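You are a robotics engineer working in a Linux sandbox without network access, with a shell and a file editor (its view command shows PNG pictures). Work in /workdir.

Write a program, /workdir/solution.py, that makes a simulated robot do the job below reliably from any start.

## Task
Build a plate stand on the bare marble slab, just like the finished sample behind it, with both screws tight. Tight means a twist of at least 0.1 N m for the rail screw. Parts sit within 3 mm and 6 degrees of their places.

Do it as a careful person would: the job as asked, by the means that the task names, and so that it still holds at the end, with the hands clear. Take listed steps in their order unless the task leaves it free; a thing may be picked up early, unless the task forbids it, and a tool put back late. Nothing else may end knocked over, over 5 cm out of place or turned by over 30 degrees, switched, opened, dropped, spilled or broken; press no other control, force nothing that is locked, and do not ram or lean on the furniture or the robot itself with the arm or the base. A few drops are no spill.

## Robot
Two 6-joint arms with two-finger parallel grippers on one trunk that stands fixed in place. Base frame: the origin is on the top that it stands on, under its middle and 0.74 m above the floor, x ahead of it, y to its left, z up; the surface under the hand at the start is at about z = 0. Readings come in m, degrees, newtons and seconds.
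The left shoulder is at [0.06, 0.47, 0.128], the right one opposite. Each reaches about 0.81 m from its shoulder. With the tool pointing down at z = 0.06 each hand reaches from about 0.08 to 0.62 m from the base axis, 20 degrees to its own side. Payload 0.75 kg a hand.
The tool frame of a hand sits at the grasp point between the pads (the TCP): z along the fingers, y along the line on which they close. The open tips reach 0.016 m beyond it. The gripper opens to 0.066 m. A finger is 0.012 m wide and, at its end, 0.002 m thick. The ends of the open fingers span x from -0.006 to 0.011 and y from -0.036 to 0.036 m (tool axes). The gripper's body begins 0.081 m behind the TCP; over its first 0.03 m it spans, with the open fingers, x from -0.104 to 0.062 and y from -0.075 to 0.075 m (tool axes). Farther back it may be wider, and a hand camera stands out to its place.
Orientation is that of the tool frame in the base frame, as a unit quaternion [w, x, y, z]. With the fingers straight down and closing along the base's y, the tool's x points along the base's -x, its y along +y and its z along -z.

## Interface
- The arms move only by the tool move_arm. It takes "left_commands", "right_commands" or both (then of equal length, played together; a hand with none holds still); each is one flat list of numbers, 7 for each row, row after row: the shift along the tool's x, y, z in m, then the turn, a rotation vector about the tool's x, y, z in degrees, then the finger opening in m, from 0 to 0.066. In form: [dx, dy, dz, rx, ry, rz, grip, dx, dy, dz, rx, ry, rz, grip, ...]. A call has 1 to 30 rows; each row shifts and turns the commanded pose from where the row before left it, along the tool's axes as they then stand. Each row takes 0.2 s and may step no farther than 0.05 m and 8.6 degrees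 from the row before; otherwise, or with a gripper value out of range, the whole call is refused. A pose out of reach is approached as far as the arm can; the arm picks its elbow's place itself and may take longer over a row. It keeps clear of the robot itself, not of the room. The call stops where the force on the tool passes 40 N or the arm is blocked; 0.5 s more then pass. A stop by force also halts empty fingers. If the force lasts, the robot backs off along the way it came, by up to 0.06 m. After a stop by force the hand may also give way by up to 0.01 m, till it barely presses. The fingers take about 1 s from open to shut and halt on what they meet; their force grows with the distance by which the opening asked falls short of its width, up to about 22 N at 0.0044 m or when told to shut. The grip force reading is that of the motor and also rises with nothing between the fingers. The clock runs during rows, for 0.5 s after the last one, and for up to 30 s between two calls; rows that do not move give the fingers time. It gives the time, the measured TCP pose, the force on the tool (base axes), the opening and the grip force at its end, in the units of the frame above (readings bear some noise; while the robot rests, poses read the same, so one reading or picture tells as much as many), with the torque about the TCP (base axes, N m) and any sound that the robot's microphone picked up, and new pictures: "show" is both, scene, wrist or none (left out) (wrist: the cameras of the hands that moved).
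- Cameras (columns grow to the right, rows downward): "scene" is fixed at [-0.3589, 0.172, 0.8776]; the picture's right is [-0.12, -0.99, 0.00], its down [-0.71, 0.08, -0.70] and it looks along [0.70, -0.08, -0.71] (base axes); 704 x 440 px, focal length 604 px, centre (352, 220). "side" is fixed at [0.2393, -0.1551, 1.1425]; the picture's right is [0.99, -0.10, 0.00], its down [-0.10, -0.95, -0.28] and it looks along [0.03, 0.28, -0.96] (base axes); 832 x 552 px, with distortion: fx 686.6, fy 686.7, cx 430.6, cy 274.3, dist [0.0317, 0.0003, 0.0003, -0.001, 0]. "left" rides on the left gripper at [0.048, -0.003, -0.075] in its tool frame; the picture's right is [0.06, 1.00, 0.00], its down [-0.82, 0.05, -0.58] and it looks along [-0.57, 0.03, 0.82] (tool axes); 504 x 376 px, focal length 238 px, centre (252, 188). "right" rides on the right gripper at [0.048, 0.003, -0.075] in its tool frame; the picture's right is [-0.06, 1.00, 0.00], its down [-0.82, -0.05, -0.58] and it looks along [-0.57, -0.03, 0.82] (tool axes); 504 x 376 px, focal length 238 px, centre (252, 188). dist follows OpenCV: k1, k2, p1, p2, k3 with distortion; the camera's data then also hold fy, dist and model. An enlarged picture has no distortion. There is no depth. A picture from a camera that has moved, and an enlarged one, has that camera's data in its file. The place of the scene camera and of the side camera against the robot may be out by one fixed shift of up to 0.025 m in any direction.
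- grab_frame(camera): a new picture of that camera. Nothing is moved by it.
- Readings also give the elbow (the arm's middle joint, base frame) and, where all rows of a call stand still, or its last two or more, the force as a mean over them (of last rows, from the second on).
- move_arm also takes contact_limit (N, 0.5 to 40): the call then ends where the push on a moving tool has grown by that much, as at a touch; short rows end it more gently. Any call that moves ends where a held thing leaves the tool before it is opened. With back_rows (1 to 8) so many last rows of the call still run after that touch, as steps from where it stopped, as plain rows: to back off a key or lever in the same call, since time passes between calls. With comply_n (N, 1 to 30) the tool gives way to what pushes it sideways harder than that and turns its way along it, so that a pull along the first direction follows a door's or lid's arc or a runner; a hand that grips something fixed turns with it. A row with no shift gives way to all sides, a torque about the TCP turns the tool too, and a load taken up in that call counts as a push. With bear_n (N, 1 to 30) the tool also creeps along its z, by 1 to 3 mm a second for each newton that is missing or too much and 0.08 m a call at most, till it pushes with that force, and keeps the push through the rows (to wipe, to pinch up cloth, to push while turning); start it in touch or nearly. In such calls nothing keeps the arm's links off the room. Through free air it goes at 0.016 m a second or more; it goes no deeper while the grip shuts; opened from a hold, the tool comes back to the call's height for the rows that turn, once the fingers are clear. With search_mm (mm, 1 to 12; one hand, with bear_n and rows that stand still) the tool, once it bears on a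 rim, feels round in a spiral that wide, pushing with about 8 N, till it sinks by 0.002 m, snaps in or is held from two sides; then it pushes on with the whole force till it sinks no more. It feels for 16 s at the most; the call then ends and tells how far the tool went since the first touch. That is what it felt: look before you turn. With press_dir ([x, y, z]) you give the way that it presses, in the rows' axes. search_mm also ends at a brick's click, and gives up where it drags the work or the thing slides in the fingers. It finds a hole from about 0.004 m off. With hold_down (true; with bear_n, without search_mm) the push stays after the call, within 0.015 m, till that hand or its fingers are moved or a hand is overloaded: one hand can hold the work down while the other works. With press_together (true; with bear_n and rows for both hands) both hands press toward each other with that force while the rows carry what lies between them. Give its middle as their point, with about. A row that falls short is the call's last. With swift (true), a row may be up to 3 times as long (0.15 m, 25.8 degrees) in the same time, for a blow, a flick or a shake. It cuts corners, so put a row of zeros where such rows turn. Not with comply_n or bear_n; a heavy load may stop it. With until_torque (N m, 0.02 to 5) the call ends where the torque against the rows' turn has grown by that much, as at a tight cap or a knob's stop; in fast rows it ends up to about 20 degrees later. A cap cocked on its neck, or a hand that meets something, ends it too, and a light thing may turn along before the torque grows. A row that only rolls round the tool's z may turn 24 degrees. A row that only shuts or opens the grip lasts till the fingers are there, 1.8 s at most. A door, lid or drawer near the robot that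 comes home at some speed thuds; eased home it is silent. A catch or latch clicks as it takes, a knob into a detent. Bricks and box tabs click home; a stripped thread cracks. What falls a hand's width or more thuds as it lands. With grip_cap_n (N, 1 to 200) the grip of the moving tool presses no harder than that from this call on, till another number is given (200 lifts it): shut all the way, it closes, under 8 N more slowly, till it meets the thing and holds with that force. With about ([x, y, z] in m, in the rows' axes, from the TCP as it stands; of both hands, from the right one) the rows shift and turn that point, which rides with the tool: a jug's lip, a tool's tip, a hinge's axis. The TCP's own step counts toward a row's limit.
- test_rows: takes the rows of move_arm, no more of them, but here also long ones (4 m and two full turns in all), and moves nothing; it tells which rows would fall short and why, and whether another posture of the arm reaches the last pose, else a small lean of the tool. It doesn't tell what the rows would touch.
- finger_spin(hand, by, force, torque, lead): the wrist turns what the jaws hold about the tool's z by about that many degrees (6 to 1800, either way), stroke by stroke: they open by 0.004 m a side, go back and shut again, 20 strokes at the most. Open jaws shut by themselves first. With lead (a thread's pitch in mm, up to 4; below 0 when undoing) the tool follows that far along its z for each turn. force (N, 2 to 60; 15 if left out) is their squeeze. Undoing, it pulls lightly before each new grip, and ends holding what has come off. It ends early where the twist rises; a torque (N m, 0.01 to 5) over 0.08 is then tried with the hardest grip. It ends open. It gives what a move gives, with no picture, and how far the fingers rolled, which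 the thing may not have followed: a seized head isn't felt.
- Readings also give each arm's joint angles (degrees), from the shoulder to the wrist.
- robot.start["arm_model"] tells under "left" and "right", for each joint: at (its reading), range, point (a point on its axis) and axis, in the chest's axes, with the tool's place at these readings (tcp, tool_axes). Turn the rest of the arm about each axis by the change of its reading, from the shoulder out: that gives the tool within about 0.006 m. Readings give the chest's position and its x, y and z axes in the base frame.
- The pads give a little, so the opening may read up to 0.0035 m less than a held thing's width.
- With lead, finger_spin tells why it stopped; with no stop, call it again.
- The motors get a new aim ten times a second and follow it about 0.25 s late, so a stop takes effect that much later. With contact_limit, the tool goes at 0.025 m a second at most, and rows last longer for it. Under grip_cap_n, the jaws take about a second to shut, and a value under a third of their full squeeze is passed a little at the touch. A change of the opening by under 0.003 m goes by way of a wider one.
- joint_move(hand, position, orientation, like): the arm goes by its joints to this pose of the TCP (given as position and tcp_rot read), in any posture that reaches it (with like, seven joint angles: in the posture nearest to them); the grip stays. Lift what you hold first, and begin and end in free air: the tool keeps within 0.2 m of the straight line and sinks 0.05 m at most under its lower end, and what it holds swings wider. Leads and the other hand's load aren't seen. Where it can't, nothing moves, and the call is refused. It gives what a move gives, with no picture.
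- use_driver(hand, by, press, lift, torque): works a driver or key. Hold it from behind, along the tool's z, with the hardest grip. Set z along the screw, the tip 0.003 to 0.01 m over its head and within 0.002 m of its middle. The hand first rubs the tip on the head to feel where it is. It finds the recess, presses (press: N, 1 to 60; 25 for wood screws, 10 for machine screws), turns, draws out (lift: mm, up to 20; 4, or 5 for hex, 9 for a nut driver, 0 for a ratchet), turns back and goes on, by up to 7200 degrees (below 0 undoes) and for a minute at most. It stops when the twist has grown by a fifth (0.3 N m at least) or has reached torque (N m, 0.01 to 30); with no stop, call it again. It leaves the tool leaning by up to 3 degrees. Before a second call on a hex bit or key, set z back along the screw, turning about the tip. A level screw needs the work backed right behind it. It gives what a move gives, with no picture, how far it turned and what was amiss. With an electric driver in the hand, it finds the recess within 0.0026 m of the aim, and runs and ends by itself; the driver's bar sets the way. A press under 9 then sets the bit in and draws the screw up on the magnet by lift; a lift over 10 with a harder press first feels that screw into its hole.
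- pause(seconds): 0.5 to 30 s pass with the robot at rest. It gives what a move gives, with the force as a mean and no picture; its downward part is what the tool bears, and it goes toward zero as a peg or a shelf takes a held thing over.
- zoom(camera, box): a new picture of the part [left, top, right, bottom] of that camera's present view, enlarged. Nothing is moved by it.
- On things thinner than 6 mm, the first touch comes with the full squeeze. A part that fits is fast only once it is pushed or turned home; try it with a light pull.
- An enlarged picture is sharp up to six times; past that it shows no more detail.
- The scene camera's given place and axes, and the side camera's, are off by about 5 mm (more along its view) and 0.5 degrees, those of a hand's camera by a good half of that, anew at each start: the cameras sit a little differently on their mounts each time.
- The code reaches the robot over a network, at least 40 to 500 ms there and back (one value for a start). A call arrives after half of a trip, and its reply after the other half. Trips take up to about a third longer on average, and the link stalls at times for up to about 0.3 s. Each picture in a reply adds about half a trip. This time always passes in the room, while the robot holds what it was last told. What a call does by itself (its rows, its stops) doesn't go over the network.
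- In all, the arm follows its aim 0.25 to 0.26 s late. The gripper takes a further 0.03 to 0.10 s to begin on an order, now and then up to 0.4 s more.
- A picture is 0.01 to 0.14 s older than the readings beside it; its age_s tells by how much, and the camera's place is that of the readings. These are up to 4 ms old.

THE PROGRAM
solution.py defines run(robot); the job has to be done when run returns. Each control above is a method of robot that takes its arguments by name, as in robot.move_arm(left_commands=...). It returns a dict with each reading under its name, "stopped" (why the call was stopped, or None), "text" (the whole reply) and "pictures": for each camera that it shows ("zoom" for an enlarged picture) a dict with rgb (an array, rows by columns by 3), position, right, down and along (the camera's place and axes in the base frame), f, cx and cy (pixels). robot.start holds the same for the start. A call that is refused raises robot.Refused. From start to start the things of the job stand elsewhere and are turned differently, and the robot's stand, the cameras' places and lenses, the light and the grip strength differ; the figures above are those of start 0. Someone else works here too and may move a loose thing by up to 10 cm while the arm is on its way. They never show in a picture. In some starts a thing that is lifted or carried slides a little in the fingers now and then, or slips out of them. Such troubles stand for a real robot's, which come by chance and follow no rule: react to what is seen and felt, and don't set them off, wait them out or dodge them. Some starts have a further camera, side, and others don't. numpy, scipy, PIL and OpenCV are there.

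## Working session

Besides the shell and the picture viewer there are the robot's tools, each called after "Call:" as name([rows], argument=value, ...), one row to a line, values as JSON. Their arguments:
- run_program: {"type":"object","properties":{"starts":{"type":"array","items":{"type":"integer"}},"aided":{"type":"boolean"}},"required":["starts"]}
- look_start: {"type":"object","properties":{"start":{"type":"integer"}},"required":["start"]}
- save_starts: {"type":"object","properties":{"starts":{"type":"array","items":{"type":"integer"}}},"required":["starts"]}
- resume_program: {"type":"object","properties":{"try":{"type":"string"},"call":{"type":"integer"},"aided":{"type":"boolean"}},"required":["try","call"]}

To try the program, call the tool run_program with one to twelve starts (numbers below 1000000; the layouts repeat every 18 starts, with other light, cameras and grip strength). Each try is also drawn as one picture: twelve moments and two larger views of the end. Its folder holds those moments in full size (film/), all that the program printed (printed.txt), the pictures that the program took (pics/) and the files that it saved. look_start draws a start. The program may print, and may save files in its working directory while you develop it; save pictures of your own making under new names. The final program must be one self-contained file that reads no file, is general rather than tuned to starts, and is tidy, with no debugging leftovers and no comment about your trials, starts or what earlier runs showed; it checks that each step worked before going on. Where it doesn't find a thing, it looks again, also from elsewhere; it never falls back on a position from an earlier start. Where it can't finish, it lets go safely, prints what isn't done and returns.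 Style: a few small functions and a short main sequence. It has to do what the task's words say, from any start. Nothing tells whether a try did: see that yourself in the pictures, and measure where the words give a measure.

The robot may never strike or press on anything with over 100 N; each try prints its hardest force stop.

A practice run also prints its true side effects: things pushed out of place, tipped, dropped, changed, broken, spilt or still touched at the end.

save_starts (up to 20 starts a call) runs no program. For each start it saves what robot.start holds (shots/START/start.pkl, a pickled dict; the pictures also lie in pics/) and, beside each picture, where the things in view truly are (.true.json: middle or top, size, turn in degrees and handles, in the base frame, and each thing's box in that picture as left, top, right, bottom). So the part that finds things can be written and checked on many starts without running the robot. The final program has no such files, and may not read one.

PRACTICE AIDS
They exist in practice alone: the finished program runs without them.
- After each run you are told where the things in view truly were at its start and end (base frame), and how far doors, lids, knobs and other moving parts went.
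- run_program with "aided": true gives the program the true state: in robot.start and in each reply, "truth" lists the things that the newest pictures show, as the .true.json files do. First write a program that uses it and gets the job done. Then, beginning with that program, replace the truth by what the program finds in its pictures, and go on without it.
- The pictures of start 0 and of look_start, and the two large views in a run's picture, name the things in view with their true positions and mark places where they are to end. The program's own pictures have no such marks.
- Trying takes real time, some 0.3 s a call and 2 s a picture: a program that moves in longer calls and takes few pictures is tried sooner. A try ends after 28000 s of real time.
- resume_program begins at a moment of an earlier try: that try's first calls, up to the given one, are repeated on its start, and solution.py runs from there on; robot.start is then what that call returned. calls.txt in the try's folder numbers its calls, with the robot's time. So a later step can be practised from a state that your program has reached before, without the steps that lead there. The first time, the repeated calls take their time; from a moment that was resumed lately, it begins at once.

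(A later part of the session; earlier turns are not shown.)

```bash
cd /workdir; cat src/f_parts.py
```

```text
# ---------------------------------------------------------------- taking a part

IN_HOLE = np.array([0.0008, 0.0008, 0.002, 0.04, 0.04, 0.02])


def sight(part, view, spread=IN_HOLE):
    """Corrects a part's seat on its base from a view."""
    fit = Fit(view, above(part.edges, part.seat, part.base.top), part.pose, spread, (8, 6, 4, 2, 2))
    if fit.share < 0.35:
        raise Trouble(f"the {part.name} is not seen on the {part.base.name}")
    part.settle(part.base, fit.pose)


def locate(bench, part):
    """Corrects the place of a part that is to be taken from a new picture."""
    view = refit(bench, part.root, FLAT, part.root.alias * np.array([0, 1, -1]))
    if part.root is not part and part.name != "screw":
        sight(part, view)


def approach(tool):
    """The poses of the hand that go with a grip: before it, at it and after the lift."""
    return [tool @ shift(z=-NEAR_BY), tool @ shift(z=-NEAR_BY / 2), tool, shift(z=0.03) @ tool]


def placing(bench, part, grip, room):
    """The least awkward way to hold a part at its home with a grip: (strain, turn about its axis)."""
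    body, options = hand_points(part.gap), []
    for angle in part.turns:
        tool = part.support.pose @ part.home @ turn(2, angle) @ grip
        others = [tool @ shift(z=-NEAR_BY), shift(z=part.entry + 0.03) @ tool]
        options.append((strain(room, body, tool, others), angle))
    return min(options)


def choose_grip(bench, part):
    """The turn about its axis and the grip that make both taking and placing a part least awkward."""
    room, body, options = bench.room(without=part), hand_points(part.gap), []
    for rank, grip in enumerate(part.grips):
        later = (placing(bench, part, grip, room)[0] if part.support else 0) + 0.15 * rank
        for spin in part.spins if later < np.inf else ():
            tool = part.pose @ turn(2, spin) @ grip
            options.append((later + part.askew * spin**2 + strain(room, body, tool, approach(tool)), spin, grip))
    for cost, spin, grip in sorted(options, key=lambda option: option[0]):
        if cost < np.inf and bench.arm.can_reach(approach(part.pose @ turn(2, spin) @ grip)):
            return spin, grip
    if part.base is bench.block and not bench.block.pulled:
        pull_block(bench)
        return choose_grip(bench, part)
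    raise Trouble("the hand can't get at the " + part.name)


def grasp(bench, part):
    """Closes the fingers on a part, after looking at it from afar and from near by; gives its turn in the grip."""
    arm = bench.arm
    if not part.root.base:
        survey(bench, [part.root])
    spin, grip = choose_grip(bench, part)

    def tool():
        return part.pose @ turn(2, spin) @ grip

    arm.grip = OPEN
    bench.travel(within_reach(backed_off(tool(), HIGH)), HIGH - 0.02)
    locate(bench, part)
    if norm(arm.pose[:3, 3] - tool()[:3, 3]) > NEAR_BY + 0.025:
        arm.grip = min(OPEN, part.gap + 0.015)
        arm.move(tool() @ shift(z=-NEAR_BY))
        locate(bench, part)
    arm.fingers(part.gap)
    arm.move(tool() @ shift(z=-0.02), 0.6)
    arm.move(tool(), 0.3)
    if norm(arm.miss(tool(), (0, 0, 0))) > 0.0045:
        raise Trouble("the fingers met something beside the " + part.name)
    arm.fingers(0)
    if abs(arm.opening - part.width) > 0.002 + 0.03 * part.width:
        raise Trouble("the fingers missed the " + part.name)
    if part.home is None:
        part.home = levelled(part.pose)
    part.origin, part.grip, part.taken_at = (part.base, part.seat), grip, arm.pose
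    part.base, part.seat = arm, pose((inv(arm.pose) @ tool())[:3, 3] * (1, 0, 1)) @ inv(grip)
    return spin


def fetch(bench, part):
    """Takes up a part; gives its turn in the grip."""
    arm, spin = bench.arm, grasp(bench, part)
    arm.move(shift(z=0.025) @ arm.pose, 0.25, free=False)
    if arm.opening < part.width / 2:
        raise Trouble(f"the {part.name} slipped out")
    return spin


def let_go(arm, part):
    arm.fingers(part.gap)
    arm.move(arm.pose @ shift(z=-0.02), 0.4, free=False)
    arm.grip = min(OPEN, part.gap + 0.015)
    arm.move(arm.pose @ shift(z=0.02 - NEAR_BY))


def pull_block(bench):
    """Makes room for the hand: draws the block, by its last peg, a little away from the shoulder."""
    arm, block, peg = bench.arm, bench.block, bench.pegs[-1]
    block.pulled = True
    grasp(bench, peg)
    way = (block.pose[:3, 3] - SHOULDER) * (1, 1, 0)
    step = pose(0.038 * way / norm(way))
    arm.move(step @ arm.pose, 0.2, free=False)
    block.seat, (peg.base, peg.seat) = step @ block.seat, peg.origin
    let_go(arm, peg)
    refit(bench, block, FLAT)


# ---------------------------------------------------------------- putting it in its place

def inspect(part, view):
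    """Finds how a part sits in the fingers, in which it may have swung; tells whether it was seen."""
    seats = [shift(PAD) @ turn(1, angle) @ shift(-PAD) @ part.seat for angle in (0, 0.07, -0.07, 0.15, -0.15)]
    model = above(part.edges, inv(part.support.pose) @ part.pose, part.support.top)
    fit, seat = max(((Fit(view, moved(model, seat), view.arm.pose, part.play), seat) for seat in seats),
                    key=lambda pair: pair[0].count)
    if fit.share > 0.28:
        part.settle(view.arm, fit.pose @ seat)
    return fit.share > 0.28


def lower(arm, part, target):
    """Lowers a part step by step till it is home or meets something; tells whether it has gone in."""
    arm.move(target(part.entry + 0.005), 0.4)
    for step, height in enumerate(np.linspace(part.entry - 0.005, -0.001, int(part.entry / 0.006) + 1)):
        arm.move(target(height), 0.2, free=False)
        if part.swings and step == 0:
            inspect(part, arm.look())
        if part.height > height + 0.0028:
            break
    return part.height < part.entry - 0.005


def spiral(count, step):
    """The count-th of some sideways shifts that lie ever farther round the middle."""
    return turn(2, 2.4 * count) @ shift(step * np.sqrt(max(count - 1, 0))) @ turn(2, -2.4 * count)


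def view_home(bench, part):
    """Looks at the home of a part, from its vantage if it has one, and corrects the place of its support."""
    if part.vantage is not None:
        bench.travel(within_reach(part.support.pose @ part.home @ part.vantage), LOW if bench.held else 0.0)
    return refit(bench, part.support)


def insert(bench, part):
    """Brings the held part into its place, trying a little farther round each time that it lands on the rim."""
    arm, nudge = bench.arm, np.eye(4)
    angle = placing(bench, part, inv(part.seat), bench.room())[1]

    def target(height):
        return part.support.pose @ part.home @ shift(z=height) @ nudge @ turn(2, angle) @ inv(part.seat)

    if part.swings:
        view_home(bench, part)
    bench.travel(target(part.entry + 0.022), LOW)
    for count in range(16):
        view, nudge = refit(bench, part.support), spiral(count, 0.0004)
        if not inspect(part, arm.zoom(view, part.pose[:3, 3]) if part.name == "screw" else view):
            raise Trouble(f"the {part.name} is not seen in the fingers")
        if lower(arm, part, target):
            return
        if part.slender and abs(part.height - part.entry) > 0.002:
            part.seat = part.seat @ shift(z=part.entry - part.height)
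        arm.move(shift(z=0.015) @ arm.pose, 0.4)
    raise Trouble(f"the {part.name} does not go into its place")


def check(bench, part):
    """Looks whether a part is home."""
    if part.vantage is not None:
        bench.arm.grip = OPEN
    sight(part, view_home(bench, part), np.maximum(IN_HOLE, 0.002))
    if norm((part.seat - part.home)[:3, 3]) > 0.003:
        raise Trouble(f"the {part.name} is not home")


def mount(bench, part):
    """Takes a part to its place."""
    if part is not bench.held:
        fetch(bench, part)
    insert(bench, part)
    part.base, part.seat = part.support, part.home
    let_go(bench.arm, part)
    check(bench, part)
    part.placed = True
```

```bash
cd /workdir; cat src/g_driver.py src/h_job.py
```

```text
# ---------------------------------------------------------------- running the screws down by hand

STROKE = (135, -135)  # the wrist's roll in degrees at the start and at the end of a stroke
HEAD, BESIDE = 0.004, -0.015  # the height of a screw's head, and where the rail is touched beside it
FINGERTIPS, LOOSE_GRIP = np.array([0, 0, TIP]), 0.018


def over(screw, tip, height, roll=STROKE[0], aside=0.0):
    """The pose with a tip at a height over the rail at a screw, and the wrist rolled so many degrees."""
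    point = apply(screw.support.pose, (0, RAIL_END + aside, RAIL[2] + height))
    ahead = np.degrees(np.arctan2(*(point - SHOULDER)[1::-1]))
    return tool_pose(point, ahead + roll) @ pose(-tip)


def roll_to(arm, screw, tip, height, roll, pace=3, **options):
    tools = [over(screw, tip, height, angle) for angle in np.linspace(arm.roll, roll, 30)]
    arm.follow(tools, pace, free=False, swift=pace > 1, **options)


def touch(arm, screw, tip, start, aside=0.0):
    """Lowers a tip from a height till it bears on something; gives its height there."""
    for height in np.arange(start, -0.025, -0.003):
        tool = over(screw, tip, height, aside=aside)
        arm.move(tool, 0.2, free=False)
        short = arm.miss(tool, tip)[2]
        if short > 0.002:
            return height + short
    raise Trouble("the hand meets nothing at the screw")


def feel_rail(bench, screw, tip):
    """Touches the rail beside a screw with a tip; gives how much farther the tip stands out than was thought."""
    bench.travel(over(screw, tip, 0.025, aside=BESIDE), LOW if bench.held else 0.0)
    refit(bench, screw.support)
    longer = touch(bench.arm, screw, tip, 0.006, BESIDE)
    bench.arm.move(over(screw, tip, longer + 0.018, aside=BESIDE), 0.5, free=False)
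    return longer


def twirl(arm, screw, tip, height):
    """One stroke of the fingers. They turn the screw above its thread, and so draw the rail into line."""
    roll_to(arm, screw, tip, height + 0.003, STROKE[0])
    arm.move(over(screw, tip, height), 0.2, free=False)
    arm.fingers(0)
    screw.support.seat = screw.support.home
    roll_to(arm, screw, tip, height, STROKE[1], push=4)
    arm.fingers(LOOSE_GRIP)


def run_down(bench, screw):
    """Turns a screw in with the fingers, till they feel that its head is down on the rail."""
    arm = bench.arm
    for _ in range(4):
        check(bench, screw.support)
        arm.grip = 0
        tip = FINGERTIPS + (0, 0, feel_rail(bench, screw, FINGERTIPS))
        arm.move(over(screw, tip, 0.017))
        head = touch(arm, screw, tip, 0.009)
        arm.move(over(screw, tip, head + 0.008), 0.5, free=False)
        arm.fingers(LOOSE_GRIP)
        if abs(head - HEAD) < 0.0015:
            screw.home = screw.seat = screw.home @ shift(z=-screw.travel)
            return
        for height in np.arange(head - 0.006, -0.0035, -0.00075):
            twirl(arm, screw, tip, max(height, -0.001))
        arm.move(over(screw, tip, 0.02, arm.roll), 0.5, free=False)
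    raise Trouble("a screw does not go down")


# ---------------------------------------------------------------- the screwdriver

PRESS, TWIST = 10.0, 0.25  # its push in N, and the twist of a tight screw in N m


def easiest(bench, options):
    """Of some lists of poses for the hand with the screwdriver, each with a cost, the one that is least trouble."""
    room, body = bench.room(), hand_points(bench.driver.gap)
    cost, tools = min(((cost + strain(room, body, tools[-1], tools), tools) for cost, tools in options),
                      key=lambda option: option[0])
    if cost == np.inf:
        raise Trouble("there is no room to lay the screwdriver down")
    return tools


def resting_place(bench):
    """The pose of the hand that lays the screwdriver as near to where it lay as can be reached with ease."""
    driver, options = bench.driver, []
    grip = inv(driver.centre) @ shift(y=driver.slid) @ driver.grip
    for x, y, angle in product((0, -0.012, -0.024), (0, 0.012, 0.024), range(-20, 21, 4)):
        tool = shift(x, y) @ driver.home @ driver.centre @ turn(2, np.radians(angle)) @ grip
        cost = 10 * ((np.hypot(x, y) / 0.05) ** 2 + (angle / 30) ** 2)
        options.append((cost, [*approach(tool), shift(0.004, -0.004) @ tool, tool]))
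    return easiest(bench, options)[-1]


def lay_down(bench, rest):
    arm, driver = bench.arm, bench.driver
    arm.move(shift(z=0.004) @ rest, 0.4, free=False)
    arm.move(rest, 0.2, free=False)
    driver.base = None
    let_go(arm, driver)


def take_driver(bench):
    """Takes up the screwdriver. If it can't be gripped straight where it lies, it is first laid more handily."""
    for _ in range(3):
        if abs(fetch(bench, bench.driver)) < np.radians(6):
            return
        lay_down(bench, resting_place(bench))
    raise Trouble("the hand can't get a straight grip on the screwdriver")


def swing_upright(bench):
    """Swings the screwdriver in the fingers till it points along them, with its tip set against a rail."""
    arm, driver = bench.arm, bench.driver
    middle, (x, _, z) = driver.middle, driver.tip - driver.middle
    start, end = np.arctan2(-x, z), middle[0] / driver.hold

    def tool(lean, back=0.0):
        length, level = (np.interp(lean, (start - 0.25, start), ends)
                         for ends in ((driver.hold, np.hypot(x, z)), (0.027, 0.02)))
        place = (RAIL_X[1] - RAIL[0] / 2 - 0.0025 - back - length * np.sin(lean), 0.05, level + length * np.cos(lean))
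        return bench.slab.pose @ tool_pose(place, 0) @ pose(-middle)

    bench.travel(tool(start, 0.025), LOW)
    arm.move(tool(start), 0.3, free=False)
    arm.follow([tool(lean) for lean in np.linspace(start, end - 0.015, 12)], 0.3, free=False)
    driver.point_at(np.array([0, 0, middle[2] + driver.hold]))
    arm.move(shift(z=0.025) @ tool(end, 0.015), 0.3, free=False)


def tip_scores(drawn, cell):
    """How much each place of a map looks like the end of a dark bar that points along x."""
    x, y = kernel_grid(0.01, cell, 0)
    x += 0.0025
    beyond = np.hypot(np.maximum(x, 0), y) - 0.0027
    inside, outside, steps = beyond < -0.0004, abs(beyond - 0.00125) < 0.00075, []
    for side in ((x < 0) & (y < 0), (x < 0) & (y > 0), x > 0.7 * abs(y)):
        steps.append(correlate(drawn, (outside & side) / (outside & side).sum() - (inside & side) / (inside & side).sum()))
    return np.pad((np.min(steps, 0) + np.mean(steps, 0))[45:-45, 45:-45], 45)


def find_tip(bench):
    """Finds the tip in the hand, against the bare table in front of the slab."""
    arm, driver, area, cell = bench.arm, bench.driver, (-0.033, -0.033, 0.033, 0.033), 0.00025
    for place in (0.08, 0.0, 0.14):
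        bench.travel(bench.slab.pose @ tool_pose((-0.125, place, 0.05 + driver.tip[2]), -45), LOW)
        view = arm.zoom(arm.look(), apply(arm.pose, driver.tip))
        drawn, _ = plan(view, np.log(view.bright + 0.01), driver.tip[2], area, cell, arm.pose)
        (score, tip), (rival, _) = peaks([tip_scores(drawn, cell)], [0], area, cell, 2, 0.008)
        if score > max(0.4, 1.3 * rival):
            return driver.point_at(np.r_[tip[:2, 3], driver.tip[2]])
    raise Trouble("the tip of the screwdriver is not seen")


def gauge(bench, screw):
    """Measures where the tip is in the hand: across by eye, and along the line of sight by touch."""
    driver = bench.driver
    find_tip(bench)
    longer, sight_line = feel_rail(bench, screw, driver.tip), driver.tip - bench.arm.mount[:3, 3]
    driver.point_at(driver.tip + longer * sight_line / sight_line[2])
    if abs(driver.slid) > 0.02:
        raise Trouble("the screwdriver has slid far in the fingers")


def set_in(arm, screw, tip):
    """Aims the tip well at a screw and lowers it; gives its height over the rail where it bears."""
    for _ in range(6):
        arm.move(over(screw, tip, HEAD + 0.009), 0.5)
        arm.move(over(screw, tip, HEAD + 0.003), 0.2)
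        if norm(arm.miss(over(screw, tip, HEAD), tip)[:2]) < 0.0008:
            break
    return touch(arm, screw, tip, HEAD - 0.004)


def feels_tight(arm, screw, tip, height):
    """Turns on a little; tells whether the wrist then bears the twist of a tight screw."""
    for roll in arm.roll - np.arange(6, 25, 4):
        arm.follow([over(screw, tip, height, roll)], free=False, push=PRESS)
        if arm.reply["left_wrist_torque"][2] > TWIST:
            return True
    return False


def drive(bench, screw):
    """Turns a screw with the screwdriver till it is tight, measuring the tip anew for each stroke."""
    arm = bench.arm
    for count in range(10):
        gauge(bench, screw)
        tip = apply(spiral(count, 0.0005), bench.driver.tip)
        height = set_in(arm, screw, tip)
        try:
            arm.move(over(screw, tip, height), free=False, push=PRESS)
            roll_to(arm, screw, tip, height, STROKE[1], 1, push=PRESS, until_torque=TWIST)
        except Trouble:
            screw.tight = feels_tight(arm, screw, tip, height)
        arm.move(over(screw, tip, 0.015, arm.roll), 0.4, free=False)
        arm.anchor()
        if screw.tight:
            return
    raise Trouble("a screw does not come tight")


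def put_back(bench):
    """Swings the screwdriver back, by lowering it about its tip, and lays it down."""
    driver, rest = bench.driver, resting_place(bench)
    lying, length, slope = (rest @ inv(driver.grip))[:3, :3], driver.hold + driver.slid, np.arcsin(driver.axis[2, 2])
    arc = [pose(lying @ [0, np.cos(angle) - np.cos(slope), np.sin(angle) - np.sin(slope)] * length) @ rest
           for angle in np.linspace(np.arcsin(-driver.grip[2, 2]) + 0.05, slope + 0.015, 12)]
    arc = easiest(bench, [(100 * y, [shift(y=y) @ tool for tool in arc]) for y in np.arange(0, 0.15, 0.01)])
    bench.travel(arc[0], LOW)
    bench.arm.follow(arc, 0.3, free=False)
    lay_down(bench, rest)


def tighten(bench):
    """Tightens the screws with the screwdriver, and puts it back."""
    driver = bench.driver
    if bench.held:
        put_back(bench)
    take_driver(bench)
    swing_upright(bench)
    for screw in bench.screws:
        if not screw.tight:
            drive(bench, screw)
    put_back(bench)
    survey(bench, [driver])
    off = to_vector(inv(driver.home @ driver.centre) @ driver.pose @ driver.centre)
    if norm(off[:3]) > 0.047 or norm(off[3:]) > np.radians(28):
        raise Trouble("the screwdriver is not back in its place")


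# ---------------------------------------------------------------- the job

PARKED = tool_pose((0.31, 0.4, 0.27), -90)


def back_off(bench):
    """Gets the hand into free air after something went wrong. A part that slipped out is sought where it was."""
    arm, part = bench.arm, bench.held
    arm.fingers(arm.grip)
    if part and arm.opening < part.width / 2:
        part.base, part.seat = part.origin
    if not bench.held:
        arm.fingers(min(OPEN, max(arm.opening + 0.012, LOOSE_GRIP)))
    arm.move(within_reach(shift(z=0.03) @ arm.pose), 0.4, free=False)
    arm.anchor()


def attempt(step, bench, *parts):
    """Does a step, and goes back over it if it did not work."""
    for count in range(6):
        try:
            if count:
                back_off(bench)
            if not bench.slab.base:
                bench.slab.settle(TABLE, levelled(find_slab(bench).pose))
            return step(bench, *parts)
        except (Trouble, bench.arm.robot.Refused) as trouble:
            print("That did not work:", trouble)
    raise Trouble("giving up")


def set_aside(bench):
    """Puts what the hand holds back where it was taken, and draws the hand clear."""
    back_off(bench)
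    part = bench.held
    if part is bench.driver:
        put_back(bench)
    elif part:
        bench.travel(shift(z=0.025) @ part.taken_at, LOW)
        bench.arm.move(part.taken_at, 0.2, free=False)
        part.base, part.seat = part.origin
        let_go(bench.arm, part)
    bench.travel(PARKED, HIGH)


def build(bench):
    park_right_arm(bench.arm.robot)
    study_slab(bench)
    survey(bench, [bench.beaker, *bench.rails, bench.block])
    for part in (bench.beaker, *bench.rails):
        attempt(mount, bench, part)
    for screw in bench.screws:
        attempt(mount, bench, screw)
        attempt(run_down, bench, screw)
    attempt(tighten, bench)
    for peg in bench.pegs:
        attempt(mount, bench, peg)
    bench.travel(PARKED, HIGH)


def run(robot):
    bench = Bench(Arm(robot))
    try:
        build(bench)
    except (Trouble, robot.Refused) as trouble:
        undone = [f"placing a {part.name}" for part in bench.parts if not part.placed]
        undone += ["tightening a screw" for screw in bench.screws if not screw.tight]
        print(f"Stopped ({trouble}). Not done:", ", ".join(undone))
        with suppress(Trouble, robot.Refused):
            set_aside(bench)
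```

```bash
cd /workdir; cat src/e_survey.py; cat tmp/dev.py; cat tmp/build.sh; cat tmp/mkst.py; cat tmp/tips.py; cat tmp/ed.py
```

```text
# ---------------------------------------------------------------- calibrating on the slab, and finding the parts

LOOSE = np.repeat([0.03, 0.1], 3)
FLAT = np.array([0.006, 0.006, 0.001, 0.005, 0.005, 0.05])
NEAR = np.array([0.002, 0.002, 0.001, 0.005, 0.005, 0.015])
SLAB_VIEWS = ((-90, 0, 0), (-75, 25, 0), (-60, 5, 22), (-50, 10, -25), (0, 0, 0), (20, 0, -20),
              (-125, 15, 10), (-165, 0, 15))
OVERVIEWS = [[tool_pose((x, y, 0.27), yaw) for y in ys] for x, yaw, ys in (
    (0.31, -90, (0.1, 0.25, 0.4, 0.55)), (0.22, -60, (0.15, 0.25, 0.35)), (0.42, -100, (0.2, 0.35, 0.5, 0.65)))]
BEHIND_VIEWS = [[tool_pose((x, y, z), yaw, 10) for y in (0.18, 0.06)] for x, z, yaw in ((0.15, 0.17, -90), (0.08, 0.2, -50))]


def spot_slab(view):
    """Places where a view shows a pale, unwarm oblong of the slab's size."""
    area, cell, yaws = (-0.1, -0.45, 0.75, 0.45), 0.005, np.radians(np.arange(-40, 41, 4))
    drawn, valid = plan(view, 0.3 * np.log(view.bright + 0.01) - abs(view.vivid), SLAB[2], area, cell)
    scores = []
    for yaw in yaws:
        x, y = kernel_grid(0.2, cell, yaw)
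        beyond = np.maximum(abs(x) - SLAB[0] / 2, abs(y) - SLAB[1] / 2)
        inside, cover = patch_mean(drawn, valid, beyond < 0)
        outside, _ = patch_mean(drawn, valid, (beyond > 0) & (beyond < 0.025))
        scores.append((inside - outside) * np.clip(cover / 0.7, 0, 1))
    return [place for _, place in peaks(scores, yaws, area, cell, 2, 0.12)]


def find_slab(bench):
    for place, yaw in (((0.3, 0.17, 0.26), -90), ((0.24, 0.14, 0.26), -60), ((0.36, 0.2, 0.26), -110)):
        bench.travel(tool_pose(place, yaw), HIGH)
        view = bench.arm.look()
        fits = [Fit(view, bench.slab.edges, guess, LOOSE, (16, 16, 10, 6, 4, 2, 2)) for guess in spot_slab(view)]
        fits = [fit for fit in fits if fit.share > 0.6 and fit.count > 100]
        if fits:
            return min(fits, key=lambda fit: fit.pose[0, 3])
    raise Trouble("the slab was not found")


def calibrate(arm, fits, nominal):
    """Finds the joint offsets, camera mount and lean of the stand that bring all sightings of the slab to agree."""
    spread = np.r_[[0.01] * 2, [0.06] * 3, [0.003] * 3, [0.005] * 3, 0.004, 0.01, 0.01, 1, 1, 1]
    floor = np.diag(np.repeat([1.5e-4, 5e-4], 3) ** 2)
    weights = [np.linalg.cholesky(inv(fit.doubt + floor)).T for fit in fits]

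    def errors(x):
        arm.offsets, arm.mount = np.r_[0, x[:5]], nominal @ from_vector(x[5:11])
        arm.stand = pose(SHOULDER) @ from_vector([0, 0, *x[11:14], 0]) @ pose(-SHOULDER)
        back = inv(on_table(*x[14:]))
        return np.concatenate([w @ to_vector(back @ fit.pose) for w, fit in zip(weights, fits)] + [x / spread])

    start = np.r_[np.zeros(14), fits[-1].pose[:2, 3], heading(fits[-1].pose)]
    result = least_squares(errors, start, x_scale=np.minimum(spread, 0.03), max_nfev=6)
    result = least_squares(errors, result.x, x_scale=np.minimum(spread, 0.03), loss="cauchy", f_scale=2, max_nfev=6)
    misfit = np.sqrt(np.mean(errors(result.x) ** 2))
    return on_table(*result.x[14:]), misfit


def study_slab(bench):
    """Looks at the bare slab from many sides and calibrates the arm on it."""
    arm, nominal = bench.arm, bench.arm.mount
    for _ in range(3):
        fits = [find_slab(bench)]
        slab, misfit = calibrate(arm, fits, nominal)
        for yaw, pitch, roll in SLAB_VIEWS:
            ahead = 0.08 * abs(np.sin(np.radians(yaw)))
            bench.travel(within_reach(slab @ tool_pose((0, 0.02, 0.02), yaw, pitch, roll) @ shift(ahead, 0, -0.19)), HIGH)
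            fit = Fit(arm.look(), bench.slab.edges, slab, LOOSE, (16, 10, 6, 4, 2, 2))
            if fit.share > 0.6:
                fits.append(fit)
                slab, misfit = calibrate(arm, fits, nominal)
        if len(fits) >= len(SLAB_VIEWS) - 1 and misfit < 1.5:
            return bench.slab.settle(TABLE, slab)
    raise Trouble("the views of the slab do not agree")


def levelled(place):
    return on_table(*place[:2, 3], heading(place))


def refit(bench, thing, spread=NEAR, shifts=(0,)):
    """Takes a picture, and corrects from it the place of a thing, with all that it stands on."""
    root, view = thing.root, bench.arm.look()
    others = [part for part in (*bench.parts, bench.driver)
              if part is not thing and part.root.base and (part.root is not thing or thing is bench.slab)]
    clear = view.without(apply(part.pose, part.points) for part in others)
    guess = levelled(root.seat) @ inv(root.seat) @ thing.pose
    fit = max((Fit(clear, thing.edges, guess @ shift(0, y), spread) for y in shifts), key=lambda f: f.count * f.share)
    if fit.share > 0.3 and fit.count > 25:
        root.seat = fit.pose @ inv(thing.pose) @ root.seat
    elif fit.share <= 0.3 and fit.visible > 40:
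        root.base = None
        raise Trouble(f"the {thing.name} is not where it was")
    return view


def is_free(bench, place, thing):
    """Whether a place is neither the sample's nor that of another thing of the same kind."""
    x, y, _ = apply(inv(bench.slab.pose), place[:3, 3])
    twins = [part for part in bench.parts if part.name == thing.name and part.root.base is TABLE]
    return not (x > 0.24 and y < 0.22) and all(abs(apply(inv(twin.pose), place[:3, 3])[:2] / (0.02, 0.2)).max() > 1
                                               for twin in twins)


def survey(bench, things):
    """Finds things on the table, looking from one row of places and then from others."""
    behind = [[bench.slab.pose @ tool for tool in tools] for tools in BEHIND_VIEWS]
    for tools in behind + OVERVIEWS if bench.driver in things else OVERVIEWS + behind:
        views = []
        for tool in tools:
            bench.arm.grip = OPEN
            bench.travel(within_reach(tool), HIGH)
            views.append(bench.arm.look())
        for thing in (thing for thing in things if not thing.base):
            for score, guess in spot(views, thing.marks, thing.yaws, 8):
                fit = max((Fit(view, thing.edges, guess, FLAT, (4, 3, 2, 2)) for view in views), key=lambda f: f.count)
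                if score > thing.sure and fit.share > 0.4 and is_free(bench, guess, thing):
                    thing.settle(TABLE, levelled(fit.pose))
                    break
        if all(thing.base for thing in things):
            return
    raise Trouble("not found: " + ", ".join(thing.name for thing in things if not thing.base))




# ======== development tracing
import pickle, time, traceback
np.set_printoptions(suppress=True, linewidth=220, precision=1)
DEV = SimpleNamespace(calls=0, log=[], fits=[], states={}, trace=open('trace.txt', 'w'), truth=[], bench=None, stats=[], tag='', taps=0, first=0, stack=[])
def T(*a): print(DEV.calls, *a, file=DEV.trace, flush=True)
def mm(v): return (np.array(v) * 1000).round(1)
def vec(M): e = to_vector(M); return np.r_[e[:3] * 1000, np.degrees(e[3:])].round(1)
class Spy:
    def __init__(s, robot):
        s.r = robot; s.start = robot.start; s.Refused = robot.Refused; DEV.truth = robot.start.get('truth', [])
    def __getattr__(s, name):
        def call(**k):
            try: r = getattr(s.r, name)(**k)
            except Exception as e:
                T('REFUSED', name, e); raise
            DEV.calls += 1
            if r.get('truth'): DEV.truth = r['truth']
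            DEV.log.append((name, k, {a: b for a, b in r.items() if a != 'pictures'}))
            extra = [l for l in r['text'].split('\n') if not l.startswith(('clock', 'left_', 'right_', 'chest', 'left joints allow', 'every row'))]
            if extra: T('   !', name, ' / '.join(extra)[:260], 'F', r.get('left_ft_force'))
            return r
        return call
def nearest(part):
    c = [t for t in DEV.truth if part.name in t['name'].split()[-1]]
    if not c or not DEV.bench.slab.base or part.root.base is None: return ''
    p = apply(DEV.W, part.pose[:3, 3]); t = min(c, key=lambda t: norm(np.array(t['centre'][:2]) - p[:2]))
    return 'true %s z%s tilt %s yaw %s' % (mm(t['centre'][:2]), mm(t['foot_top_z']), t['tilt'], t['yaw'])
def save_state(b):
    things = [b.slab, b.block, *b.parts, b.driver]; a = b.arm
    code = lambda base: None if base is None else 'T' if base is TABLE else 'A' if base is a else things.index(base)
    DEV.states[DEV.calls] = dict(arm={k: np.array(getattr(a, k)).tolist() for k in ('offsets', 'mount', 'stand', 'trim', 'aim', 'grip')}, W=DEV.W.tolist(),
                                 things=[(code(t.base), None if t.seat is None else t.seat.tolist(), {k: (v.tolist() if isinstance(v, np.ndarray) else v) for k, v in vars(t).items() if k in ('placed', 'tight', 'home', 'grip', 'pulled', 'taken_at')}) for t in things])
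def wrap(name, before=None, after=None, owner=None):
    f = getattr(owner, name) if owner else globals()[name]
    def g(*a, **k):
        if before: before(*a, **k)
        DEV.stack.append(name)
        try: r = f(*a, **k)
        except Trouble as e:
            if not hasattr(e, 'told'): e.told = 1; T('TROUBLE in', name, ':', e); DEV.stats.append('!%d' % DEV.calls)
            raise
        finally: DEV.stack.pop()
        if after: after(r, *a, **k)
        return r
    setattr(owner, name, g) if owner else globals().__setitem__(name, g)
def fit_done(r, fit, view, model, guess, *a, **k):
    DEV.fits.append(dict(call=view.call, where='/'.join(DEV.stack[-2:]), edges=np.float32(model(inv(fit.placed)[:3, 3])), clear=np.packbits(view.clear) if 'refit' in DEV.stack[-1:] else None, placed=fit.placed, count=fit.count, share=fit.share, guess=inv(view.camera) @ guess))
    DEV.last = fit
def view_made(r, view, arm, picture): view.call = DEV.calls; DEV.log[-1][2]['view'] = dict(camera=view.camera, f=view.f, centre=view.centre, mount=arm.mount, opening=arm.opening, q=arm.q)
def slab_known(r, b):
    DEV.bench = b; a = b.arm; DEV.W = np.eye(4); T('calibrated', np.degrees(a.offsets), vec(b.slab.pose), 'misfit %.2f n %d' % DEV.misfit)
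def surveyed(r, b, things):
    T('survey', *['%s %s' % (t.name, vec(t.pose)[[0, 1, 5]]) for t in things])
    c = [t for t in DEV.truth if t['name'] == 'rail screw']
    if len(things) > 1 and c: DEV.W = shift(*(0.35, 0) if np.mean([t['centre'][0] for t in c]) > 0.15 else (0.25, 0.05 * (c[0]['centre'][1] > 0.14))) @ inv(b.slab.pose)
def mounting(b, part): DEV.bench = b; save_state(b); DEV.taps = 0; T('=== mount', part.name, b.parts.index(part))
def moved_arm(r, arm, tool, *a, **k):
    p = DEV.bench and DEV.bench.held
    if p and DEV.stack[-1:] == ['lower']:
        H = inv(p.support.pose @ p.home); T('     to', mm(apply(H @ tool @ p.seat, p.foot) - p.foot), 'at', mm(apply(H @ p.pose, p.foot) - p.foot), 'F', arm.reply['left_ft_force'], 'op', mm(arm.opening))
def lowered(r, arm, part, target): DEV.taps += 1; T('   lower', r, mm(part.height))
def refitted(r, b, thing, *a):
    f = max(DEV.fits[-(3 if len(a) > 1 else 1):], key=lambda f: f['count'])
    T('   refit', thing.name, f['count'], '%.2f' % f['share'], vec(inv(f['guess']) @ f['placed']))
def inspecting(part, view): DEV.seat = part.seat
def inspected(r, part, view):
    f = max([f for f in DEV.fits if f['call'] == view.call and 'inspect' in f['where']], key=lambda f: f['count'])
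    T('   in hand', r, f['count'], '%.2f' % f['share'], vec(inv(DEV.seat) @ part.seat), mm(part.seat[:3, 3]), nearest(part))
def sighted(r, part, view, *a): T('   sight', part.name, DEV.last.count, '%.2f' % DEV.last.share, vec(inv(part.home) @ part.seat if part.base is part.support else part.seat), nearest(part))
def chosen(r, b, part): T('   grip', [k for k, G in enumerate(part.grips) if G is r[1]], 'spin %.0f' % np.degrees(r[0]), 'q', np.degrees(inverse(part.pose @ turn(2, r[0]) @ r[1])))
wrap('__init__', after=fit_done, owner=Fit); wrap('__init__', after=view_made, owner=View)
wrap('calibrate', after=lambda r, arm, fits, n: setattr(DEV, 'misfit', (r[1], len(fits))))
wrap('study_slab', after=slab_known); wrap('survey', after=surveyed)
wrap('mount', mounting, lambda r, b, p: DEV.stats.append(p.name[0] + str(DEV.taps)))
wrap('lower', after=lowered); wrap('refit', after=refitted); wrap('inspect', inspecting, inspected); wrap('sight', after=sighted); wrap('move', after=moved_arm, owner=Arm); wrap('check')
wrap('choose_grip', after=chosen)
wrap('locate')
wrap('fetch', after=lambda r, b, p: T('   holding op', mm(b.arm.opening), b.arm.reply['left_gripper_force']))
def tipped(r, b): T('   tip', mm(b.driver.tip), nearest(b.driver))
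def followed(r, arm, tools, *a, **k):
    if k.get('push', 0) > 5 or (len(a) > 2 and a[2] > 5): T('     push tip', mm(arm.miss(tools[-1], DEV.bench.driver.tip)), 'z', mm(apply(arm.pose, DEV.bench.driver.tip)[2]), 'q5 %.0f' % np.degrees(arm.q[5]), 'Mz', arm.reply['left_wrist_torque'][2], 'op', mm(arm.opening))
    if k.get('push') == 4: T('     twirled', mm(arm.miss(tools[-1], FINGERTIPS)), 'q5 %.0f' % np.degrees(arm.q[5]), 'Mz', arm.reply['left_wrist_torque'][2], 'Fz', arm.reply['left_ft_force'][2], 'op', mm(arm.opening))
def step_of(name):
    def before(b, *a): DEV.bench = b; save_state(b); T('===', name)
    return before
def peaked(r, *a):
    if DEV.stack[-1:] == ['find_tip']: T('   tip scores', ['%.2f' % s for s, p in r])
wrap('touch', after=lambda r, arm, s, tip, h, aside=0: T('   touch', mm(r), 'aside', mm(aside), 'miss', mm(arm.miss(over(s, tip, r, aside=aside), tip)), nearest(s))); wrap('set_in', after=lambda *a: DEV.stats.append('+')); wrap('twirl', after=lambda *a: setattr(DEV, 'taps', DEV.taps + 1)); wrap('resting_place', after=lambda r, b: T('   rest', vec(inv(b.driver.home @ b.driver.centre) @ r @ inv(b.driver.grip) @ b.driver.centre), 'slid', mm(b.driver.slid))); wrap('gauge', after=lambda r, b, s: T('   gauged', mm(b.driver.tip))); wrap('peaks', after=peaked); wrap('find_tip', after=tipped); wrap('follow', after=followed, owner=Arm)
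wrap('run_down', lambda b, s: (step_of('run_down')(b), setattr(DEV, 'taps', 0)), lambda r, b, s: DEV.stats.append('w%d' % DEV.taps))
for name in ('take_driver', 'swing_upright', 'put_back', 'pull_block'): wrap(name, step_of(name))
wrap('drive', step_of('drive'), lambda r, b, s: DEV.stats.append('T'))
wrap('insert'); wrap('back_off')
real_run = run
def resumed(robot):
    arm = Arm.__new__(Arm); arm.robot, arm.anchored = robot, True
    for k, v in ST['arm'].items(): setattr(arm, k, np.array(v) if k != 'grip' else v)
    arm.take(robot.start); b = Bench(arm); things = [b.slab, b.block, *b.parts, b.driver]; DEV.W = np.array(ST['W']); DEV.bench = b
    for t, (base, seat, placed) in zip(things, ST['things']):
        t.base = None if base is None else TABLE if base == 'T' else arm if base == 'A' else things[base]
        t.seat = None if seat is None else np.array(seat); [setattr(t, k, np.array(v) if isinstance(v, list) else v) for k, v in (placed if isinstance(placed, dict) else {'placed': placed}).items()]
    return b
def run(robot):
    t0 = time.time(); robot = Spy(robot)
    try: experiment(robot) if 'experiment' in globals() else real_run(robot)
    except Exception: T(traceback.format_exc()); print(traceback.format_exc()[-150:])
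    print(' '.join(DEV.stats), '| %d calls %.0f s' % (DEV.calls, time.time() - t0))
    pickle.dump(dict(log=DEV.log, fits=DEV.fits, states=DEV.states), open('log.pkl', 'wb'))
#!/bin/bash
cd /workdir; cat src/[a-y]_*.py "$@" > solution.py; python3 -m py_compile solution.py
import sys,pickle
run,call=sys.argv[1:3]; S=pickle.load(open(f'runs/{run}/log.pkl','rb'))['states']
call=int(call) if call!='last' else max(S); open('tmp/st_now.py','w').write('ST = '+repr(S[call])+'\n'); print(run,'call',call,'of',sorted(S))
import glob,pickle,re,sys,cv2,numpy as np
exec(open('/workdir/tmp/show.py').read().split("if __name__")[0])
def tip_views(pattern, most=3):
    for run in sorted(glob.glob('/workdir/runs/'+pattern)):
        tr=open(run+'/trace.txt').read(); hits=re.findall(r"(\d+)    tip scores \['(.*?)', '(.*?)'\]",tr)
        if not hits: continue
        d=pickle.load(open(run+'/log.pkl','rb')); name=run.split('/')[-1]
        for c,a,b in hits[:most]: yield name,int(c),a,b,d
if __name__=='__main__':
    ims=[]
    for pat,n in (('036_*',2),('044_start6',2),('044_start7',1),('044_start9',3),('033_*',2)):
        for name,c,a,b,d in tip_views(pat,n):
            v=view_of(name,d,c); im=np.ascontiguousarray(v.raw[128:268,182:322,::-1]); im=cv2.resize(im,None,fx=1.5,fy=1.5,interpolation=cv2.INTER_CUBIC)
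            cv2.putText(im,'%s/%s %d %s'%(name[:3],name[9:],c,a),(2,12),0,.45,(0,255,255),1); ims.append(im)
    sheet(ims,6)
def sub(f,a,b,n=1):
    s=open(f).read(); assert a in s,(f,a); open(f,'w').write(s.replace(a,b) if n==0 else s.replace(a,b,n))
def cut(f,a,b,new=''):
    s=open(f).read(); i=s.index(a); j=s.index(b,i) if b else len(s); open(f,'w').write(s[:i]+new+s[j:])
A,B,C,D,E,F='src/a_base.py','src/b_vision.py','src/c_things.py','src/d_motion.py','src/e_survey.py','src/f_parts.py'; G,H='src/g_driver.py','src/h_job.py'
```

```bash
cd /workdir; sed -n '/=== take_driver/,$p' runs/044_start7/trace.txt | head -70 | cut -c1-220; echo; sed -n '/=== take_driver/,/=== mount/p' runs/044_start6/trace.txt | cut -c1-220 | head -90
```

```text
320 === take_driver
325 survey screwdriver [488.3 -88.4  -1.1]
326    grip [0] spin 10 q [ 45.9  60.2  41.2  34.   45.7 -52.1]
329    refit screwdriver 158 0.67 [-0.4  1.4  0.1  0.1 -0.  -0.2]
331    refit screwdriver 108 0.54 [ 0.2  1.3  0.9 -0.1  0.   0. ]
336    holding op 31.9 29.0
336    rest [-0.1  9.2  0.  -0.   0.   4. ] slid -2.8
346 survey screwdriver [488.6 -80.9  -2.3]
347    grip [0] spin 5 q [ 44.2  61.9  37.7  37.2  51.6 -59.2]
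350    refit screwdriver 151 0.65 [-0.4  0.9 -0.1 -0.  -0.  -0.2]
352    refit screwdriver 103 0.52 [ 0.4  0.1  0.4  0.1  0.  -0. ]
357    holding op 33.0 29.2
357 === swing_upright
363 === drive
368    ! zoom 2.51 times; it has an f, cx and cy of its own F None
368    tip scores ['1.33', '0.22']
368    tip [ -2.3   7.8 167.1] true [231.  80.] z[ 49. 256.] tilt 85 yaw -16.0
371    refit rail 56 0.86 [ 0.4  0.  -0.2 -0.   0.  -0. ]
375    touch -0.7 aside -15.0 miss [ 1.6 -1.7  0. ] true [393. 134.] z[10. 42.] tilt 0 yaw -143.0
376    gauged [ -2.1   7.7 166.4]
385    touch 2.4 aside 0 miss [-0.4  0.   0. ] true [393. 134.] z[10. 42.] tilt 0 yaw -143.0
386      push tip [-0.5 -0.3 -0.3] z 40.0 q5 137 Mz -0.03 op 32.3
387    ! move_arm stopped in row 29 (left hand): the held thing left the tool; the commanded pose is now the measured one F [-5.4, 5.7, -4.4]
387 TROUBLE in follow : stopped in row 29 (left hand): the held thing left the tool; the commanded pose is now the measured one
388      push tip [-2.8  0.1 -3.6] z 36.6 q5 -44 Mz 0.04 op 0.0
389      push tip [-1.6  0.3 -3.4] z 36.8 q5 -48 Mz 0.0 op 0.0
390      push tip [-1.  -0.3 -3.3] z 36.9 q5 -52 Mz 0.01 op 0.0
391      push tip [-1.5 -0.3 -3.3] z 36.9 q5 -56 Mz 0.03 op 0.0
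392      push tip [-0.3 -0.9 -3.4] z 36.9 q5 -60 Mz 0.01 op 0.0
399    ! zoom 2.51 times; it has an f, cx and cy of its own F None
399    tip scores ['0.17', '0.16']
404    ! zoom 2.51 times; it has an f, cx and cy of its own F None
404    tip scores ['0.25', '0.14']
409    ! zoom 2.51 times; it has an f, cx and cy of its own F None
409    tip scores ['0.13', '0.13']
409 TROUBLE in find_tip : the tip of the screwdriver is not seen
413 === take_driver
414    grip [0] spin 5 q [ 44.1  61.8  37.7  37.3  51.9 -59.4]
417 TROUBLE in refit : the screwdriver is not where it was
421 === take_driver
451 TROUBLE in survey : not found: screwdriver
455 === take_driver
485 TROUBLE in survey : not found: screwdriver
489 === take_driver
519 TROUBLE in survey : not found: screwdriver
523 === take_driver
553 TROUBLE in survey : not found: screwdriver

382 === take_driver
387 survey screwdriver [501.3 -34.1  -2.5]
388    grip [0] spin 0 q [ 39.1  57.6  46.3  43.   55.  -72.2]
391    refit screwdriver 148 0.64 [-0.3  1.1  0.   0.1 -0.   0.2]
393    refit screwdriver 97 0.49 [-0.  -0.9  0.6 -0.1  0.  -0.2]
398    holding op 32.7 31.2
398 === swing_upright
404 === drive
409    ! zoom 2.51 times; it has an f, cx and cy of its own F None
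409    tip scores ['1.41', '0.30']
409    tip [ -2.8   7.  167.4] true [231.  80.] z[ 50. 258.] tilt 85 yaw -23.0
412    refit rail 52 0.80 [-0.  -0.2 -0.1 -0.  -0.   0. ]
416    touch -0.1 aside -15.0 miss [ 0.4 -2.1  0. ] true [395. 132.] z[10. 42.] tilt 0 yaw -135.0
417    gauged [ -2.7   7.  167.3]
420    touch 2.5 aside 0 miss [-0.1 -1.5  0. ] true [395. 132.] z[10. 42.] tilt 0 yaw -135.0
421      push tip [-0.7 -1.7 -0.5] z 40.2 q5 136 Mz 0.03 op 31.4
422    ! move_arm stopped in row 11 (left hand): the torque grew by the amount asked; the commanded pose is now the measured one F [0.0, 0.0, -1.1]
422 TROUBLE in follow : stopped in row 11 (left hand): the torque grew by the amount asked; the commanded pose is now the measured one
423      push tip [-2.1 -0.4 -1.5] z 39.1 q5 81 Mz 0.06 op 31.4
424      push tip [-2.1 -0.6 -1.6] z 39.1 q5 80 Mz 0.38 op 31.4
426 === drive
431    ! zoom 2.51 times; it has an f, cx and cy of its own F None
431    tip scores ['1.42', '0.26']
431    tip [ -2.7   6.  167.3] true [232.  79.] z[ 48. 255.] tilt 85 yaw -29.0
435    refit rail 61 0.95 [ 0.2 -0.  -0.1 -0.   0.  -0. ]
439    touch -0.0 aside -15.0 miss [-1.2 -1.3  0. ] true [311. 133.] z[10. 42.] tilt 0 yaw -16.0
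440    gauged [ -2.7   6.  167.3]
446    touch 1.8 aside 0 miss [-0.5 -3.1  0. ] true [311. 133.] z[10. 42.] tilt 0 yaw -16.0
447      push tip [-0.8 -3.1 -0. ] z 39.6 q5 135 Mz 0.0 op 31.4
448    ! move_arm stopped in row 6 (left hand): the torque grew by the amount asked; the commanded pose is now the measured one F [-1.2, 1.9, -1.4]
448 TROUBLE in follow : stopped in row 6 (left hand): the torque grew by the amount asked; the commanded pose is now the measured one
449      push tip [-1.4 -0.4 -0.7] z 39.0 q5 118 Mz 0.29 op 31.4
451 === put_back
451    rest [-0.   0.4  0.   0.  -0.   4. ] slid 0.4
466 survey screwdriver [500.8 -33.8   0.2]
466 === mount peg 5
```

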